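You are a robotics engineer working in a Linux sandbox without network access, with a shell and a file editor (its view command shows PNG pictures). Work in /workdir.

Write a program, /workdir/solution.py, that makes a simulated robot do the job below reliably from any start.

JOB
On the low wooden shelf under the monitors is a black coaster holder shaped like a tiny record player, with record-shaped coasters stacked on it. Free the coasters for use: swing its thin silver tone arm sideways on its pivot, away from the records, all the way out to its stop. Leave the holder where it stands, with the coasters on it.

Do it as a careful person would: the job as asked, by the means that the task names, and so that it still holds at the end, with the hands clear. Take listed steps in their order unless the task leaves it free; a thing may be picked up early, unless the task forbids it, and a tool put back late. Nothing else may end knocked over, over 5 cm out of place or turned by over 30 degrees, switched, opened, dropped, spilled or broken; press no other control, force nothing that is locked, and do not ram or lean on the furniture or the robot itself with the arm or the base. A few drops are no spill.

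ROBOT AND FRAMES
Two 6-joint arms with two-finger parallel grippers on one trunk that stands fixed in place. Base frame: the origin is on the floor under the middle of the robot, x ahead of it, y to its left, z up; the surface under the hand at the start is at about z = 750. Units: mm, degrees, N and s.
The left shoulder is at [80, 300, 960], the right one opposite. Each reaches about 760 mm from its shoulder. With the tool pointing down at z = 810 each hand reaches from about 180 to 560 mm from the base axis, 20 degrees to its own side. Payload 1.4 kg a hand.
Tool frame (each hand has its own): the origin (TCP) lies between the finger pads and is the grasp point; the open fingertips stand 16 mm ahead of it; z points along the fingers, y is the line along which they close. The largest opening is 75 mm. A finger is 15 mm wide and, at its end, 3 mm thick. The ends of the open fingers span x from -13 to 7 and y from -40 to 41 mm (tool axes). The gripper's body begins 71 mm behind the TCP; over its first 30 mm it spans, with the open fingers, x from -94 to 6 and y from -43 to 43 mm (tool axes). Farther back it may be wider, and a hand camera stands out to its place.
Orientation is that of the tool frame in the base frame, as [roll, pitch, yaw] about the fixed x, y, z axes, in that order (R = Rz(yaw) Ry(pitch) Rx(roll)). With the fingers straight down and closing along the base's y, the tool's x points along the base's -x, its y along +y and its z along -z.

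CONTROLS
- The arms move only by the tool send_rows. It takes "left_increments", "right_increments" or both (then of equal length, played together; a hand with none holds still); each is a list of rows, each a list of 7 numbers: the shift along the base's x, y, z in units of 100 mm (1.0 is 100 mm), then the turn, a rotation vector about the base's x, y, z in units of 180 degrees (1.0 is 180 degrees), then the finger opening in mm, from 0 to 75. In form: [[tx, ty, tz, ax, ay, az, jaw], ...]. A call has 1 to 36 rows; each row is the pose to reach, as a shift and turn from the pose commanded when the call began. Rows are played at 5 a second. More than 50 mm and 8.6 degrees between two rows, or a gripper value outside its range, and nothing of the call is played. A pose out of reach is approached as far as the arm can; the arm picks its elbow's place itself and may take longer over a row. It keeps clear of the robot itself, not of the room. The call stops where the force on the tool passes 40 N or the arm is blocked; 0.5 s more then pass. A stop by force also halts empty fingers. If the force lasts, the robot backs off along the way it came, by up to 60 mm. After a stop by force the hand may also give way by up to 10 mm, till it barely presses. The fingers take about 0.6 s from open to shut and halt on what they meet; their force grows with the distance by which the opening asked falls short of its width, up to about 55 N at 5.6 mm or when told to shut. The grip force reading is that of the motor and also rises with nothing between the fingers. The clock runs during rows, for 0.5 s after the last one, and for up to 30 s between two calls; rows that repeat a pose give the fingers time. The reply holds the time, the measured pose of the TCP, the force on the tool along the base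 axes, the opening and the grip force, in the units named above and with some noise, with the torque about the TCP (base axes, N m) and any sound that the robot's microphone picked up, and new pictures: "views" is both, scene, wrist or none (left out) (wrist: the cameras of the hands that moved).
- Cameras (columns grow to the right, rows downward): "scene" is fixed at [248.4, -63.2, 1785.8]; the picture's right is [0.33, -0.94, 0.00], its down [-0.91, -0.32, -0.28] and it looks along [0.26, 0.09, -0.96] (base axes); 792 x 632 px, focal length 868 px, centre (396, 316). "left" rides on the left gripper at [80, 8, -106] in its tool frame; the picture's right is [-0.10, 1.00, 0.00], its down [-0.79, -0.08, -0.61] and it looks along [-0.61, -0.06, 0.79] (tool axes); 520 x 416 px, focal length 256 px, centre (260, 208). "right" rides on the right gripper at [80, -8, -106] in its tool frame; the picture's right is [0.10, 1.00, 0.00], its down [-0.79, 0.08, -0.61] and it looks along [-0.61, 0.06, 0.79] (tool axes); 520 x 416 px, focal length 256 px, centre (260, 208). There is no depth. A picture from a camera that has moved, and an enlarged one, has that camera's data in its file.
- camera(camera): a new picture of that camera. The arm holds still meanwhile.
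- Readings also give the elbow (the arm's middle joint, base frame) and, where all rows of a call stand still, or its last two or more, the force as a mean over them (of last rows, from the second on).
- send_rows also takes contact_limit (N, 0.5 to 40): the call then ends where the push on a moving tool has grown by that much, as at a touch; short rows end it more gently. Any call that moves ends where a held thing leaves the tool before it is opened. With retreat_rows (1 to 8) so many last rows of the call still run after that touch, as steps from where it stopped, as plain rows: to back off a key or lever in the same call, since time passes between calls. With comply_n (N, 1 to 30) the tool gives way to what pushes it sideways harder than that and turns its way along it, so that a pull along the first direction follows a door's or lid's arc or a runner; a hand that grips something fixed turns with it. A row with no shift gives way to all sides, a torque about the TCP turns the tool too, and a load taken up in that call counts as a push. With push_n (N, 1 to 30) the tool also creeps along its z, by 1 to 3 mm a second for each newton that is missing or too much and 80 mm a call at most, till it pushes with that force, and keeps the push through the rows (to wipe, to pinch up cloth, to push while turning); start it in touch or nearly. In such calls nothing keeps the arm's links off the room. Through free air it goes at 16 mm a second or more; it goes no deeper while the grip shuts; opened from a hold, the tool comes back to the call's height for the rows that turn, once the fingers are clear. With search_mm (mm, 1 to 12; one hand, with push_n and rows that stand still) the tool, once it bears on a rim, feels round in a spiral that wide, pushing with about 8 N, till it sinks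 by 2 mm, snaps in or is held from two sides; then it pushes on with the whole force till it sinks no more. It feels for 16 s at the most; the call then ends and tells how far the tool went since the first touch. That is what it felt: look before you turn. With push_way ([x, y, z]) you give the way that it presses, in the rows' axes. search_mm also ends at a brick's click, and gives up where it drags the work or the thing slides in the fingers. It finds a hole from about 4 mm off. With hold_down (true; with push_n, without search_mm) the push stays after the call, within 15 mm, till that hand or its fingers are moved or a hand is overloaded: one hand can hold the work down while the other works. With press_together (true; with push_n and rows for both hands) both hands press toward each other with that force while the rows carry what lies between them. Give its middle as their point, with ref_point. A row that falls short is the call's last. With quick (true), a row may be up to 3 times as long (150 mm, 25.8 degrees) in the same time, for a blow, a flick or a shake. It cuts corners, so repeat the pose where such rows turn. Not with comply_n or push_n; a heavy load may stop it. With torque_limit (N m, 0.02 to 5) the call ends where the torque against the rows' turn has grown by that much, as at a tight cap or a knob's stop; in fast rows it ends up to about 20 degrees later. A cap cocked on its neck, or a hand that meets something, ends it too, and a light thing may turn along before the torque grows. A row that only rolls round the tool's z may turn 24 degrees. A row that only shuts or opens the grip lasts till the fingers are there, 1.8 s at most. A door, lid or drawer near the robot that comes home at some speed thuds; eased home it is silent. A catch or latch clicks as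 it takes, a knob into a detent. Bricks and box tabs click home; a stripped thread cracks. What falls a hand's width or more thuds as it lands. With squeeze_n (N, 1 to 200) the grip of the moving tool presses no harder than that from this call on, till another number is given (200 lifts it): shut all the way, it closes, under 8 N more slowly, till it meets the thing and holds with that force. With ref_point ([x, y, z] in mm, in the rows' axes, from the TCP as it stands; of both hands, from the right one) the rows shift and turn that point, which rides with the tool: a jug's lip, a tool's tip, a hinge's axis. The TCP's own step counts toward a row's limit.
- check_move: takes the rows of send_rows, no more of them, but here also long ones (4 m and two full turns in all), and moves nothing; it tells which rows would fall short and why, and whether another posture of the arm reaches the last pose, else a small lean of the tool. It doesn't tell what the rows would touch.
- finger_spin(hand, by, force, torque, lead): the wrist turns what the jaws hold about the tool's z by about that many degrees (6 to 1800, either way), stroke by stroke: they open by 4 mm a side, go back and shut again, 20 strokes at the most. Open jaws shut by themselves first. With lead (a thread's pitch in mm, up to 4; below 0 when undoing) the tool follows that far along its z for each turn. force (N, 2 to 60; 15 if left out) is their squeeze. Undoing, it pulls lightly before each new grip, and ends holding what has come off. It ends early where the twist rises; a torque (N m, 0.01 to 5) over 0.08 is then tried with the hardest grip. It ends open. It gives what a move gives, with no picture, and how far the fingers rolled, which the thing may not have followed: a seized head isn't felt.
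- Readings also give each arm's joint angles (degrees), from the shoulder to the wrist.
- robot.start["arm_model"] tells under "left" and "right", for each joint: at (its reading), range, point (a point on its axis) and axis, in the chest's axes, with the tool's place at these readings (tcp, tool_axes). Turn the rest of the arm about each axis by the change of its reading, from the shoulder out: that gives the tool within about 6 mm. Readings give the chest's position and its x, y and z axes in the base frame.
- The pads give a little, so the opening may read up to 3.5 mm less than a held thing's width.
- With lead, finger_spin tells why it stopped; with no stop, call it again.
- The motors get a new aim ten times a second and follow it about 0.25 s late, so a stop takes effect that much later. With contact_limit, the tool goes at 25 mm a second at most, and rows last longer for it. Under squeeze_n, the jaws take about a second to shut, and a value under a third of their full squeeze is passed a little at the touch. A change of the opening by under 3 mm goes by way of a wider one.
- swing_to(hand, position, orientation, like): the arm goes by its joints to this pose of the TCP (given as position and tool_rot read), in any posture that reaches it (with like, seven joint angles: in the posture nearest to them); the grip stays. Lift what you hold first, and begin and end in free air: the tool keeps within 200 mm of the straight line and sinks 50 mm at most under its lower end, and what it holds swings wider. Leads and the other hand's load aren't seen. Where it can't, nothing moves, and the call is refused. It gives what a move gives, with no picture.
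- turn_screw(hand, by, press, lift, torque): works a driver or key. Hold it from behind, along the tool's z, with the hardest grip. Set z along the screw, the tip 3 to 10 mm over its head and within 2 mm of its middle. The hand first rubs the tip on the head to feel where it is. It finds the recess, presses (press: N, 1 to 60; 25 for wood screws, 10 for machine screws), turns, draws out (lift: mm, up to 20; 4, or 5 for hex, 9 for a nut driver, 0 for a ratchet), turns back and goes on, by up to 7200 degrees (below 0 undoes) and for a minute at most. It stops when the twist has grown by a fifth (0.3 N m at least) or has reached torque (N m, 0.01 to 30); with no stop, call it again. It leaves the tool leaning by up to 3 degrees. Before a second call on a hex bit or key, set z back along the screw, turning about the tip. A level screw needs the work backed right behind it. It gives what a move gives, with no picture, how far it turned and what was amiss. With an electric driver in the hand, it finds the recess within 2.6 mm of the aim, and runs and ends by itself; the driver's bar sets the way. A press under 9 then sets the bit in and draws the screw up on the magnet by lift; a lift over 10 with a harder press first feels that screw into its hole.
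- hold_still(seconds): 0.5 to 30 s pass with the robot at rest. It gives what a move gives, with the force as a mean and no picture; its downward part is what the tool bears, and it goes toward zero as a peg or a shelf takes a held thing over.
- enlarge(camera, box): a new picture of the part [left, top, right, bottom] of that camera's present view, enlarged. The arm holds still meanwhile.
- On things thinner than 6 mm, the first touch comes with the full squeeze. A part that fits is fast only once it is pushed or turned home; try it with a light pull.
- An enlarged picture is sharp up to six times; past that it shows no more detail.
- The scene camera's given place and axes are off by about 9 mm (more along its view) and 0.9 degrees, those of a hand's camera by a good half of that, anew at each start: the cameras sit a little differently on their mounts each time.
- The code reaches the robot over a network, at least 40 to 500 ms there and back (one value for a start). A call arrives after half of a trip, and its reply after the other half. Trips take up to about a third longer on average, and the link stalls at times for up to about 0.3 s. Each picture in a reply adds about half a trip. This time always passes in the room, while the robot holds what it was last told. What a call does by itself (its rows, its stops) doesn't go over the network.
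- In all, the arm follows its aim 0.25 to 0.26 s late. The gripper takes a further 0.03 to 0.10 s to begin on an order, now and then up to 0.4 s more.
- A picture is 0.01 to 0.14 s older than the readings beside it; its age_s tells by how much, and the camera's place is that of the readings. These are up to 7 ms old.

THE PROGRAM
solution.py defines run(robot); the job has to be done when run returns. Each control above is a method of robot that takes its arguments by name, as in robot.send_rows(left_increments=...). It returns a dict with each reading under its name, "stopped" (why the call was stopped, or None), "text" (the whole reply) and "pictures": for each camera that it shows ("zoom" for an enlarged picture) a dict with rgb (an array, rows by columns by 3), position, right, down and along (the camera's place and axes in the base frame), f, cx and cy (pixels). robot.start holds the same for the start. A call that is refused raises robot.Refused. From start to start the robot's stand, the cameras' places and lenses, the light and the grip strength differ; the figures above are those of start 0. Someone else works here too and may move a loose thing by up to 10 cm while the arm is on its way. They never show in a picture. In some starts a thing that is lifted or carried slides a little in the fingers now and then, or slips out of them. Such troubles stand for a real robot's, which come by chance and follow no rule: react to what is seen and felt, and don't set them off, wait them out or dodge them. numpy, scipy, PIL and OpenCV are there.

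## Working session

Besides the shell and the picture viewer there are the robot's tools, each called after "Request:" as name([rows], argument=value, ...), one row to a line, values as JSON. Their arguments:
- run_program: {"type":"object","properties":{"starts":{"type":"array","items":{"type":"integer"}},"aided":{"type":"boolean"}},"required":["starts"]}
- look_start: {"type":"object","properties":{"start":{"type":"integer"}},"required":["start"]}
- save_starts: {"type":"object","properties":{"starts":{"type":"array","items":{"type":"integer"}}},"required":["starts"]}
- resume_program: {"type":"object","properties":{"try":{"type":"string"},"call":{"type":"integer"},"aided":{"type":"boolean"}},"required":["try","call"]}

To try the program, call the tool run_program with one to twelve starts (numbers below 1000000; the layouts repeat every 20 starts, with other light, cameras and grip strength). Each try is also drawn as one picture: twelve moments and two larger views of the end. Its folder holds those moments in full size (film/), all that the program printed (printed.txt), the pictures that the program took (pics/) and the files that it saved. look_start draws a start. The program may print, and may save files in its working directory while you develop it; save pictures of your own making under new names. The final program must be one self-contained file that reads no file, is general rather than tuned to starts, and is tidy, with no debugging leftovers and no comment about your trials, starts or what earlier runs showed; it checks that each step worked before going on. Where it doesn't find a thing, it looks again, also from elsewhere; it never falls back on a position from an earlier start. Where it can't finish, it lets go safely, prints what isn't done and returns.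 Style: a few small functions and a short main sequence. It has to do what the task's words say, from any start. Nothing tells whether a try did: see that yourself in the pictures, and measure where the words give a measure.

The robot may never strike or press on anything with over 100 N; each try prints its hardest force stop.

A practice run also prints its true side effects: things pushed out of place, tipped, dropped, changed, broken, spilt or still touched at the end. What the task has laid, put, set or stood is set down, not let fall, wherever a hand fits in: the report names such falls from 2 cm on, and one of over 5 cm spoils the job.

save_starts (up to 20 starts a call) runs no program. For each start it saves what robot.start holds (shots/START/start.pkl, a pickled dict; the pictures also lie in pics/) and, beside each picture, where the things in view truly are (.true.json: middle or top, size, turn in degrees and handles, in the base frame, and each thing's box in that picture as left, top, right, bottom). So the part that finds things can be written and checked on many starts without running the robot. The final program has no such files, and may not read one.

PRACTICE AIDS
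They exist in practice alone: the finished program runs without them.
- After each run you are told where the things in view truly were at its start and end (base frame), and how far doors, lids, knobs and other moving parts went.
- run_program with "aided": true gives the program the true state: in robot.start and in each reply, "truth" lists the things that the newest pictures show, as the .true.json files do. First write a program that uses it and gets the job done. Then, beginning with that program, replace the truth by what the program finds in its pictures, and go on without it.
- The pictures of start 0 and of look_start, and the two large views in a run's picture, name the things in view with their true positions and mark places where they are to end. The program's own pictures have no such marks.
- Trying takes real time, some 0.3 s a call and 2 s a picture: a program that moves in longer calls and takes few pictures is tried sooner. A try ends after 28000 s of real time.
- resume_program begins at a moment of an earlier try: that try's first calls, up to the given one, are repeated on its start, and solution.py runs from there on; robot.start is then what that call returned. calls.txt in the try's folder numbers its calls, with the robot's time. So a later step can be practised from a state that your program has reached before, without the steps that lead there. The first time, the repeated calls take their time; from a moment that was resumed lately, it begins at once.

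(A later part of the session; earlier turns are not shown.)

Request:
run_program(starts=[420,521,622,723,825,926], aided=false)

```text
start 420: the program ran to its end; ended at 65 s after 35 calls; force stops 0; side effects: none; picture: runs/012_start420/film.png
truly, at the start (base frame, mm): tone arm middle [710.0, 47.0, 902.0], turned to 0.0 degrees (shut 0.0, open 75.0); cord sleeve middle [416.0, 399.0, 758.0], turned -87.0 degrees; keyboard control key middle [500.0, 234.0, 759.0], slid to -0.0 (shut 0.0, open 2.0); keyboard function key middle [498.0, 208.0, 759.0], slid to -0.0 (shut 0.0, open 2.0); keyboard shift key middle [518.0, 226.0, 759.0], slid to -0.0 (shut 0.0, open 2.0); upright mouse middle [548.0, -345.0, 792.0], turned -102.0 degrees; keyboard alt key middle [497.0, 185.0, 759.0], slid to -0.0 (shut 0.0, open 2.0); headphone lead middle [503.0, 403.0, 758.0]; keyboard caps lock key middle [537.0, 229.0, 759.0], slid to -0.0 (shut 0.0, open 2.0); upper mouse button middle [574.0, -358.0, 813.0], slid to -0.0 (shut 0.0, open 1.0); mouse mat middle [546.0, -313.0, 751.0], turned -94.0 degrees; keyboard z key middle [516.0, 196.0, 759.0], slid to -0.0 (shut 0.0, open 2.0); keyboard keypad enter key middle [487.0, -159.0, 759.0], slid to -0.0 (shut 0.0, open 2.0); keyboard a key middle [535.0, 204.0, 759.0], slid to -0.0 (shut 0.0, open 2.0); keyboard x key middle [515.0, 177.0, 759.0], slid to -0.0 (shut 0.0, open 2.0); keyboard tab key middle [555.0, 231.0, 759.0], slid to -0.0 (shut 0.0, open 2.0)
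truly, at the end (base frame, mm): tone arm middle [723.0, 11.0, 902.0], turned to 75.0 degrees (shut 0.0, open 75.0); upright mouse middle [548.0, -345.0, 792.0], turned -102.0 degrees; upper mouse button middle [574.0, -358.0, 813.0], slid to -0.0 (shut 0.0, open 1.0); mouse mat middle [546.0, -313.0, 751.0], turned -94.0 degrees; keyboard keypad enter key middle [487.0, -159.0, 759.0], slid to -0.0 (shut 0.0, open 2.0); keyboard keypad dot key middle [479.0, -140.0, 759.0], slid to -0.0 (shut 0.0, open 2.0); record coaster middle [698.0, 92.0, 890.0], turned -79.0 degrees; record coaster middle [698.0, 92.0, 888.0], turned -119.0 degrees; keyboard keypad three key middle [497.0, -141.0, 759.0], slid to -0.0 (shut 0.0, open 2.0); keyboard keypad plus key middle [524.0, -161.0, 759.0], slid to -0.0 (shut 0.0, open 2.0); record coaster middle [698.0, 92.0, 885.0], turned -159.0 degrees; coaster holder middle [696.0, 88.0, 886.0], turned -89.0 degrees; keyboard keypad six key middle [516.0, -142.0, 759.0], slid to -0.0 (shut 0.0, open 2.0); keyboard caps lock key middle [537.0, 229.0, 759.0], slid to -0.0 (shut 0.0, open 2.0); keyboard q key middle [554.0, 208.0, 759.0], slid to -0.0 (shut 0.0, open 2.0); keyboard tab key middle [555.0, 231.0, 759.0], slid to -0.0 (shut 0.0, open 2.0)
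truly, parts that move: tone arm turns from 0 (shut) to 75 (open) degrees: 0 at the start, 0 to 75 on the way, 75 at the end; keyboard control key slides from 0 (shut) to 2 (open) mm: -0 at the start, -0 to -0 on the way, -0 at the end; keyboard function key slides from 0 (shut) to 2 (open) mm: -0 at the start, -0 to -0 on the way, -0 at the end; keyboard shift key slides from 0 (shut) to 2 (open) mm: -0 at the start, -0 to -0 on the way, -0 at the end; keyboard alt key slides from 0 (shut) to 2 (open) mm: -0 at the start, -0 to -0 on the way, -0 at the end; keyboard caps lock key slides from 0 (shut) to 2 (open) mm: -0 at the start, -0 to -0 on the way, -0 at the end; upper mouse button slides from 0 (shut) to 1 (open) mm: -0 at the start, -0 to -0 on the way, -0 at the end; keyboard z key slides from 0 (shut) to 2 (open) mm: -0 at the start, -0 to -0 on the way, -0 at the end
Done: the tone arm is out at its stop.

start 521: the program ran to its end; ended at 52 s after 36 calls; force stops 0; side effects: none; picture: runs/012_start521/film.png
truly, at the start (base frame, mm): tone arm middle [660.0, -3.0, 902.0], turned to 0.0 degrees (shut 0.0, open 75.0); cord sleeve middle [366.0, 349.0, 758.0], turned -87.0 degrees; headphone lead middle [453.0, 353.0, 758.0]; keyboard keypad enter key middle [437.0, -209.0, 759.0], slid to -0.0 (shut 0.0, open 2.0); keyboard keypad dot key middle [429.0, -190.0, 759.0], slid to -0.0 (shut 0.0, open 2.0); keyboard keypad plus key middle [474.0, -211.0, 759.0], slid to -0.0 (shut 0.0, open 2.0); upright mouse middle [498.0, -395.0, 792.0], turned -102.0 degrees; keyboard keypad three key middle [447.0, -191.0, 759.0], slid to -0.0 (shut 0.0, open 2.0); mouse mat middle [496.0, -363.0, 751.0], turned -94.0 degrees; keyboard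 keypad six key middle [466.0, -192.0, 759.0], slid to -0.0 (shut 0.0, open 2.0); keyboard control key middle [450.0, 184.0, 759.0], slid to -0.0 (shut 0.0, open 2.0); keyboard keypad minus key middle [502.0, -213.0, 759.0], slid to -0.0 (shut 0.0, open 2.0); keyboard keypad two key middle [448.0, -173.0, 759.0], slid to -0.0 (shut 0.0, open 2.0); keyboard keypad nine key middle [484.0, -193.0, 759.0], slid to -0.0 (shut 0.0, open 2.0); keyboard keypad zero key middle [430.0, -163.0, 759.0], slid to -0.0 (shut 0.0, open 2.0); keyboard keypad five key middle [467.0, -174.0, 759.0], slid to -0.0 (shut 0.0, open 2.0)
truly, at the end (base frame, mm): tone arm middle [672.0, -38.0, 902.0], turned to 75.0 degrees (shut 0.0, open 75.0); keyboard keypad enter key middle [437.0, -209.0, 759.0], slid to -0.0 (shut 0.0, open 2.0); keyboard keypad dot key middle [429.0, -190.0, 759.0], slid to -0.0 (shut 0.0, open 2.0); keyboard keypad plus key middle [474.0, -211.0, 759.0], slid to -0.0 (shut 0.0, open 2.0); upright mouse middle [498.0, -395.0, 792.0], turned -102.0 degrees; keyboard keypad three key middle [447.0, -191.0, 759.0], slid to -0.0 (shut 0.0, open 2.0); mouse mat middle [496.0, -363.0, 751.0], turned -94.0 degrees; keyboard keypad six key middle [466.0, -192.0, 759.0], slid to -0.0 (shut 0.0, open 2.0); keyboard keypad minus key middle [502.0, -213.0, 759.0], slid to -0.0 (shut 0.0, open 2.0); keyboard keypad two key middle [448.0, -173.0, 759.0], slid to -0.0 (shut 0.0, open 2.0); keyboard keypad nine key middle [484.0, -193.0, 759.0], slid to -0.0 (shut 0.0, open 2.0); keyboard keypad zero key middle [430.0, -163.0, 759.0], slid to -0.0 (shut 0.0, open 2.0); keyboard keypad five key middle [467.0, -174.0, 759.0], slid to -0.0 (shut 0.0, open 2.0); keyboard play key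 middle [518.0, -214.0, 759.0], slid to -0.0 (shut 0.0, open 2.0); keyboard keypad star key middle [503.0, -194.0, 759.0], slid to -0.0 (shut 0.0, open 2.0); keyboard keypad eight key middle [485.0, -175.0, 759.0], slid to -0.0 (shut 0.0, open 2.0)
truly, parts that move: tone arm turns from 0 (shut) to 75 (open) degrees: 0 at the start, 0 to 75 on the way, 75 at the end; keyboard keypad enter key slides from 0 (shut) to 2 (open) mm: -0 at the start, -0 to -0 on the way, -0 at the end; keyboard keypad dot key slides from 0 (shut) to 2 (open) mm: -0 at the start, -0 to -0 on the way, -0 at the end; keyboard keypad plus key slides from 0 (shut) to 2 (open) mm: -0 at the start, -0 to -0 on the way, -0 at the end; keyboard keypad three key slides from 0 (shut) to 2 (open) mm: -0 at the start, -0 to -0 on the way, -0 at the end; keyboard keypad six key slides from 0 (shut) to 2 (open) mm: -0 at the start, -0 to -0 on the way, -0 at the end; keyboard control key slides from 0 (shut) to 2 (open) mm: -0 at the start, -0 to -0 on the way, -0 at the end; keyboard keypad minus key slides from 0 (shut) to 2 (open) mm: -0 at the start, -0 to -0 on the way, -0 at the end
Done: the tone arm is out at its stop.

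start 622: the program ran to its end; ended at 63 s after 35 calls; force stops 0; side effects: none; picture: runs/012_start622/film.png
truly, at the start (base frame, mm): tone arm middle [710.0, -3.0, 902.0], turned to 0.0 degrees (shut 0.0, open 75.0); cord sleeve middle [416.0, 349.0, 758.0], turned -87.0 degrees; headphone lead middle [503.0, 353.0, 758.0]; keyboard keypad enter key middle [487.0, -209.0, 759.0], slid to -0.0 (shut 0.0, open 2.0); keyboard keypad dot key middle [479.0, -190.0, 759.0], slid to -0.0 (shut 0.0, open 2.0); keyboard keypad three key middle [497.0, -191.0, 759.0], slid to -0.0 (shut 0.0, open 2.0); keyboard control key middle [500.0, 184.0, 759.0], slid to -0.0 (shut 0.0, open 2.0); keyboard keypad plus key middle [524.0, -211.0, 759.0], slid to -0.0 (shut 0.0, open 2.0); keyboard keypad six key middle [516.0, -192.0, 759.0], slid to -0.0 (shut 0.0, open 2.0); keyboard keypad zero key middle [480.0, -163.0, 759.0], slid to -0.0 (shut 0.0, open 2.0); keyboard keypad two key middle [498.0, -173.0, 759.0], slid to -0.0 (shut 0.0, open 2.0); mouse mat middle [546.0, -363.0, 751.0], turned -94.0 degrees; upright mouse middle [548.0, -395.0, 792.0], turned -102.0 degrees; keyboard shift key middle [518.0, 176.0, 759.0], slid to -0.0 (shut 0.0, open 2.0); keyboard function key middle [498.0, 158.0, 759.0], slid to -0.0 (shut 0.0, open 2.0); keyboard keypad nine key middle [534.0, -193.0, 759.0], slid to -0.0 (shut 0.0, open 2.0)
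truly, at the end (base frame, mm): tone arm middle [723.0, -39.0, 902.0], turned to 75.0 degrees (shut 0.0, open 75.0); keyboard keypad enter key middle [487.0, -209.0, 759.0], slid to -0.0 (shut 0.0, open 2.0); keyboard keypad dot key middle [479.0, -190.0, 759.0], slid to -0.0 (shut 0.0, open 2.0); keyboard keypad three key middle [497.0, -191.0, 759.0], slid to -0.0 (shut 0.0, open 2.0); keyboard keypad plus key middle [524.0, -211.0, 759.0], slid to -0.0 (shut 0.0, open 2.0); keyboard keypad six key middle [516.0, -192.0, 759.0], slid to -0.0 (shut 0.0, open 2.0); keyboard keypad zero key middle [480.0, -163.0, 759.0], slid to -0.0 (shut 0.0, open 2.0); keyboard keypad two key middle [498.0, -173.0, 759.0], slid to -0.0 (shut 0.0, open 2.0); mouse mat middle [546.0, -363.0, 751.0], turned -94.0 degrees; upright mouse middle [548.0, -395.0, 792.0], turned -102.0 degrees; keyboard keypad nine key middle [534.0, -193.0, 759.0], slid to -0.0 (shut 0.0, open 2.0); keyboard keypad five key middle [517.0, -174.0, 759.0], slid to -0.0 (shut 0.0, open 2.0); keyboard keypad minus key middle [552.0, -213.0, 759.0], slid to -0.0 (shut 0.0, open 2.0); keyboard keypad one key middle [499.0, -154.0, 759.0], slid to -0.0 (shut 0.0, open 2.0); record coaster middle [698.0, 42.0, 890.0], turned -79.0 degrees; record coaster middle [698.0, 42.0, 888.0], turned -119.0 degrees
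truly, parts that move: tone arm turns from 0 (shut) to 75 (open) degrees: 0 at the start, 0 to 75 on the way, 75 at the end; keyboard keypad enter key slides from 0 (shut) to 2 (open) mm: -0 at the start, -0 to -0 on the way, -0 at the end; keyboard keypad dot key slides from 0 (shut) to 2 (open) mm: -0 at the start, -0 to -0 on the way, -0 at the end; keyboard keypad three key slides from 0 (shut) to 2 (open) mm: -0 at the start, -0 to -0 on the way, -0 at the end; keyboard control key slides from 0 (shut) to 2 (open) mm: -0 at the start, -0 to -0 on the way, -0 at the end; keyboard keypad plus key slides from 0 (shut) to 2 (open) mm: -0 at the start, -0 to -0 on the way, -0 at the end; keyboard keypad six key slides from 0 (shut) to 2 (open) mm: -0 at the start, -0 to -0 on the way, -0 at the end; keyboard keypad zero key slides from 0 (shut) to 2 (open) mm: -0 at the start, -0 to -0 on the way, -0 at the end
Done: the tone arm is out at its stop.

start 723: the program ran to its end; ended at 47 s after 35 calls; force stops 0; side effects: none; picture: runs/012_start723/film.png
truly, at the start (base frame, mm): tone arm middle [710.0, 47.0, 902.0], turned to 0.0 degrees (shut 0.0, open 75.0); cord sleeve middle [416.0, 399.0, 758.0], turned -87.0 degrees; keyboard control key middle [500.0, 234.0, 759.0], slid to -0.0 (shut 0.0, open 2.0); keyboard function key middle [498.0, 208.0, 759.0], slid to -0.0 (shut 0.0, open 2.0); keyboard shift key middle [518.0, 226.0, 759.0], slid to -0.0 (shut 0.0, open 2.0); headphone lead middle [503.0, 403.0, 758.0]; upright mouse middle [548.0, -345.0, 792.0], turned -102.0 degrees; keyboard alt key middle [497.0, 185.0, 759.0], slid to -0.0 (shut 0.0, open 2.0); upper mouse button middle [574.0, -358.0, 813.0], slid to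 -0.0 (shut 0.0, open 1.0); keyboard caps lock key middle [537.0, 229.0, 759.0], slid to -0.0 (shut 0.0, open 2.0); mouse mat middle [546.0, -313.0, 751.0], turned -94.0 degrees; keyboard z key middle [516.0, 196.0, 759.0], slid to -0.0 (shut 0.0, open 2.0); keyboard a key middle [535.0, 204.0, 759.0], slid to -0.0 (shut 0.0, open 2.0); keyboard keypad enter key middle [487.0, -159.0, 759.0], slid to -0.0 (shut 0.0, open 2.0); keyboard x key middle [515.0, 177.0, 759.0], slid to -0.0 (shut 0.0, open 2.0); keyboard tab key middle [555.0, 231.0, 759.0], slid to -0.0 (shut 0.0, open 2.0)
truly, at the end (base frame, mm): tone arm middle [724.0, 11.0, 902.0], turned to 75.0 degrees (shut 0.0, open 75.0); upright mouse middle [548.0, -345.0, 792.0], turned -102.0 degrees; upper mouse button middle [574.0, -358.0, 813.0], slid to -0.0 (shut 0.0, open 1.0); mouse mat middle [546.0, -313.0, 751.0], turned -94.0 degrees; keyboard keypad enter key middle [487.0, -159.0, 759.0], slid to -0.0 (shut 0.0, open 2.0); record coaster middle [698.0, 92.0, 890.0], turned -79.0 degrees; record coaster middle [698.0, 92.0, 888.0], turned -119.0 degrees; record coaster middle [698.0, 92.0, 885.0], turned -159.0 degrees; keyboard keypad dot key middle [479.0, -140.0, 759.0], slid to -0.0 (shut 0.0, open 2.0); coaster holder middle [696.0, 88.0, 886.0], turned -88.0 degrees; keyboard keypad three key middle [497.0, -141.0, 759.0], slid to -0.0 (shut 0.0, open 2.0); keyboard keypad plus key middle [524.0, -161.0, 759.0], slid to -0.0 (shut 0.0, open 2.0); keyboard q key middle [554.0, 208.0, 759.0], slid to -0.0 (shut 0.0, open 2.0); keyboard a key middle [535.0, 204.0, 759.0], slid to -0.0 (shut 0.0, open 2.0); keyboard tab key middle [555.0, 231.0, 759.0], slid to -0.0 (shut 0.0, open 2.0);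 keyboard caps lock key middle [537.0, 229.0, 759.0], slid to -0.0 (shut 0.0, open 2.0)
truly, parts that move: tone arm turns from 0 (shut) to 75 (open) degrees: 0 at the start, 0 to 75 on the way, 75 at the end; keyboard control key slides from 0 (shut) to 2 (open) mm: -0 at the start, -0 to -0 on the way, -0 at the end; keyboard function key slides from 0 (shut) to 2 (open) mm: -0 at the start, -0 to -0 on the way, -0 at the end; keyboard shift key slides from 0 (shut) to 2 (open) mm: -0 at the start, -0 to -0 on the way, -0 at the end; keyboard alt key slides from 0 (shut) to 2 (open) mm: -0 at the start, -0 to -0 on the way, -0 at the end; upper mouse button slides from 0 (shut) to 1 (open) mm: -0 at the start, -0 to -0 on the way, -0 at the end; keyboard caps lock key slides from 0 (shut) to 2 (open) mm: -0 at the start, -0 to -0 on the way, -0 at the end; keyboard z key slides from 0 (shut) to 2 (open) mm: -0 at the start, -0 to -0 on the way, -0 at the end
Done: the tone arm is out at its stop.

start 825: the program ran to its end; ended at 54 s after 35 calls; force stops 0; side effects: none; picture: runs/012_start825/film.png
truly, at the start (base frame, mm): tone arm middle [710.0, -3.0, 902.0], turned to 0.0 degrees (shut 0.0, open 75.0); cord sleeve middle [416.0, 349.0, 758.0], turned -87.0 degrees; headphone lead middle [503.0, 353.0, 758.0]; keyboard keypad enter key middle [487.0, -209.0, 759.0], slid to -0.0 (shut 0.0, open 2.0); keyboard keypad dot key middle [479.0, -190.0, 759.0], slid to -0.0 (shut 0.0, open 2.0); keyboard keypad three key middle [497.0, -191.0, 759.0], slid to -0.0 (shut 0.0, open 2.0); keyboard keypad plus key middle [524.0, -211.0, 759.0], slid to -0.0 (shut 0.0, open 2.0); keyboard control key middle [500.0, 184.0, 759.0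], slid to -0.0 (shut 0.0, open 2.0); keyboard keypad zero key middle [480.0, -163.0, 759.0], slid to -0.0 (shut 0.0, open 2.0); keyboard keypad two key middle [498.0, -173.0, 759.0], slid to -0.0 (shut 0.0, open 2.0); mouse mat middle [546.0, -363.0, 751.0], turned -94.0 degrees; upright mouse middle [548.0, -395.0, 792.0], turned -102.0 degrees; keyboard shift key middle [518.0, 176.0, 759.0], slid to -0.0 (shut 0.0, open 2.0); keyboard function key middle [498.0, 158.0, 759.0], slid to -0.0 (shut 0.0, open 2.0); upper mouse button middle [574.0, -408.0, 813.0], slid to -0.0 (shut 0.0, open 1.0); keyboard keypad minus key middle [552.0, -213.0, 759.0], slid to -0.0 (shut 0.0, open 2.0)
truly, at the end (base frame, mm): tone arm middle [722.0, -38.0, 902.0], turned to 75.0 degrees (shut 0.0, open 75.0); keyboard keypad enter key middle [487.0, -209.0, 759.0], slid to -0.0 (shut 0.0, open 2.0); keyboard keypad dot key middle [479.0, -190.0, 759.0], slid to -0.0 (shut 0.0, open 2.0); keyboard keypad three key middle [497.0, -191.0, 759.0], slid to -0.0 (shut 0.0, open 2.0); keyboard keypad plus key middle [524.0, -211.0, 759.0], slid to -0.0 (shut 0.0, open 2.0); keyboard keypad zero key middle [480.0, -163.0, 759.0], slid to -0.0 (shut 0.0, open 2.0); keyboard keypad two key middle [498.0, -173.0, 759.0], slid to -0.0 (shut 0.0, open 2.0); mouse mat middle [546.0, -363.0, 751.0], turned -94.0 degrees; upright mouse middle [548.0, -395.0, 792.0], turned -102.0 degrees; upper mouse button middle [574.0, -408.0, 813.0], slid to -0.0 (shut 0.0, open 1.0); keyboard keypad minus key middle [552.0, -213.0, 759.0], slid to -0.0 (shut 0.0, open 2.0); keyboard keypad one key middle [499.0, -154.0, 759.0], slid to -0.0 (shut 0.0, open 2.0); record coaster middle [698.0, 43.0, 890.0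], turned -79.0 degrees; record coaster middle [698.0, 43.0, 888.0], turned -119.0 degrees; record coaster middle [698.0, 43.0, 885.0], turned -159.0 degrees; coaster holder middle [696.0, 39.0, 886.0], turned -89.0 degrees
truly, parts that move: tone arm turns from 0 (shut) to 75 (open) degrees: 0 at the start, 0 to 75 on the way, 75 at the end; keyboard keypad enter key slides from 0 (shut) to 2 (open) mm: -0 at the start, -0 to -0 on the way, -0 at the end; keyboard keypad dot key slides from 0 (shut) to 2 (open) mm: -0 at the start, -0 to -0 on the way, -0 at the end; keyboard keypad three key slides from 0 (shut) to 2 (open) mm: -0 at the start, -0 to -0 on the way, -0 at the end; keyboard keypad plus key slides from 0 (shut) to 2 (open) mm: -0 at the start, -0 to -0 on the way, -0 at the end; keyboard control key slides from 0 (shut) to 2 (open) mm: -0 at the start, -0 to -0 on the way, -0 at the end; keyboard keypad zero key slides from 0 (shut) to 2 (open) mm: -0 at the start, -0 to -0 on the way, -0 at the end; keyboard keypad two key slides from 0 (shut) to 2 (open) mm: -0 at the start, -0 to -0 on the way, -0 at the end
Done: the tone arm is out at its stop.

start 926: the program ran to its end; ended at 54 s after 35 calls; force stops 0; side effects: none; picture: runs/012_start926/film.png
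truly, at the start (base frame, mm): tone arm middle [710.0, 47.0, 902.0], turned to 0.0 degrees (shut 0.0, open 75.0); cord sleeve middle [416.0, 399.0, 758.0], turned -87.0 degrees; keyboard control key middle [500.0, 234.0, 759.0], slid to -0.0 (shut 0.0, open 2.0); keyboard function key middle [498.0, 208.0, 759.0], slid to -0.0 (shut 0.0, open 2.0); keyboard shift key middle [518.0, 226.0, 759.0], slid to -0.0 (shut 0.0, open 2.0); upright mouse middle [548.0, -345.0, 792.0], turned -102.0 degrees; headphone lead middle [503.0, 403.0, 758.0]; keyboard alt key middle [497.0, 185.0, 759.0], slid to -0.0 (shut 0.0, open 2.0); upper mouse button middle [574.0, -358.0, 813.0], slid to -0.0 (shut 0.0, open 1.0); mouse mat middle [546.0, -313.0, 751.0], turned -94.0 degrees; keyboard caps lock key middle [537.0, 229.0, 759.0], slid to -0.0 (shut 0.0, open 2.0); keyboard z key middle [516.0, 196.0, 759.0], slid to -0.0 (shut 0.0, open 2.0); keyboard keypad enter key middle [487.0, -159.0, 759.0], slid to -0.0 (shut 0.0, open 2.0); lower mouse button middle [571.0, -371.0, 791.0], slid to -0.0 (shut 0.0, open 1.0); keyboard a key middle [535.0, 204.0, 759.0], slid to -0.0 (shut 0.0, open 2.0); keyboard x key middle [515.0, 177.0, 759.0], slid to -0.0 (shut 0.0, open 2.0)
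truly, at the end (base frame, mm): tone arm middle [723.0, 12.0, 902.0], turned to 75.0 degrees (shut 0.0, open 75.0); upright mouse middle [548.0, -345.0, 792.0], turned -102.0 degrees; upper mouse button middle [574.0, -358.0, 813.0], slid to -0.0 (shut 0.0, open 1.0); mouse mat middle [546.0, -313.0, 751.0], turned -94.0 degrees; keyboard keypad enter key middle [487.0, -159.0, 759.0], slid to -0.0 (shut 0.0, open 2.0); lower mouse button middle [571.0, -371.0, 791.0], slid to -0.0 (shut 0.0, open 1.0); keyboard keypad dot key middle [479.0, -140.0, 759.0], slid to -0.0 (shut 0.0, open 2.0); record coaster middle [698.0, 93.0, 890.0], turned -79.0 degrees; record coaster middle [698.0, 93.0, 888.0], turned -119.0 degrees; record coaster middle [698.0, 93.0, 885.0], turned -159.0 degrees; keyboard keypad three key middle [497.0, -141.0, 759.0], slid to -0.0 (shut 0.0, open 2.0); keyboard keypad plus key middle [524.0, -161.0, 759.0], slid to -0.0 (shut 0.0, open 2.0); coaster holder middle [696.0, 89.0, 886.0], turned -89.0 degrees; keyboard keypad six key middle [516.0, -142.0, 759.0], slid to -0.0 (shut 0.0, open 2.0); keyboard q key middle [554.0, 208.0, 759.0], slid to -0.0 (shut 0.0, open 2.0); keyboard tab key middle [555.0, 231.0, 759.0], slid to -0.0 (shut 0.0, open 2.0)
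truly, parts that move: tone arm turns from 0 (shut) to 75 (open) degrees: 0 at the start, 0 to 75 on the way, 75 at the end; keyboard control key slides from 0 (shut) to 2 (open) mm: -0 at the start, -0 to -0 on the way, -0 at the end; keyboard function key slides from 0 (shut) to 2 (open) mm: -0 at the start, -0 to -0 on the way, -0 at the end; keyboard shift key slides from 0 (shut) to 2 (open) mm: -0 at the start, -0 to -0 on the way, -0 at the end; keyboard alt key slides from 0 (shut) to 2 (open) mm: -0 at the start, -0 to -0 on the way, -0 at the end; upper mouse button slides from 0 (shut) to 1 (open) mm: -0 at the start, -0 to -0 on the way, -0 at the end; keyboard caps lock key slides from 0 (shut) to 2 (open) mm: -0 at the start, -0 to -0 on the way, -0 at the end; keyboard z key slides from 0 (shut) to 2 (open) mm: -0 at the start, -0 to -0 on the way, -0 at the end
Done: the tone arm is out at its stop.
```

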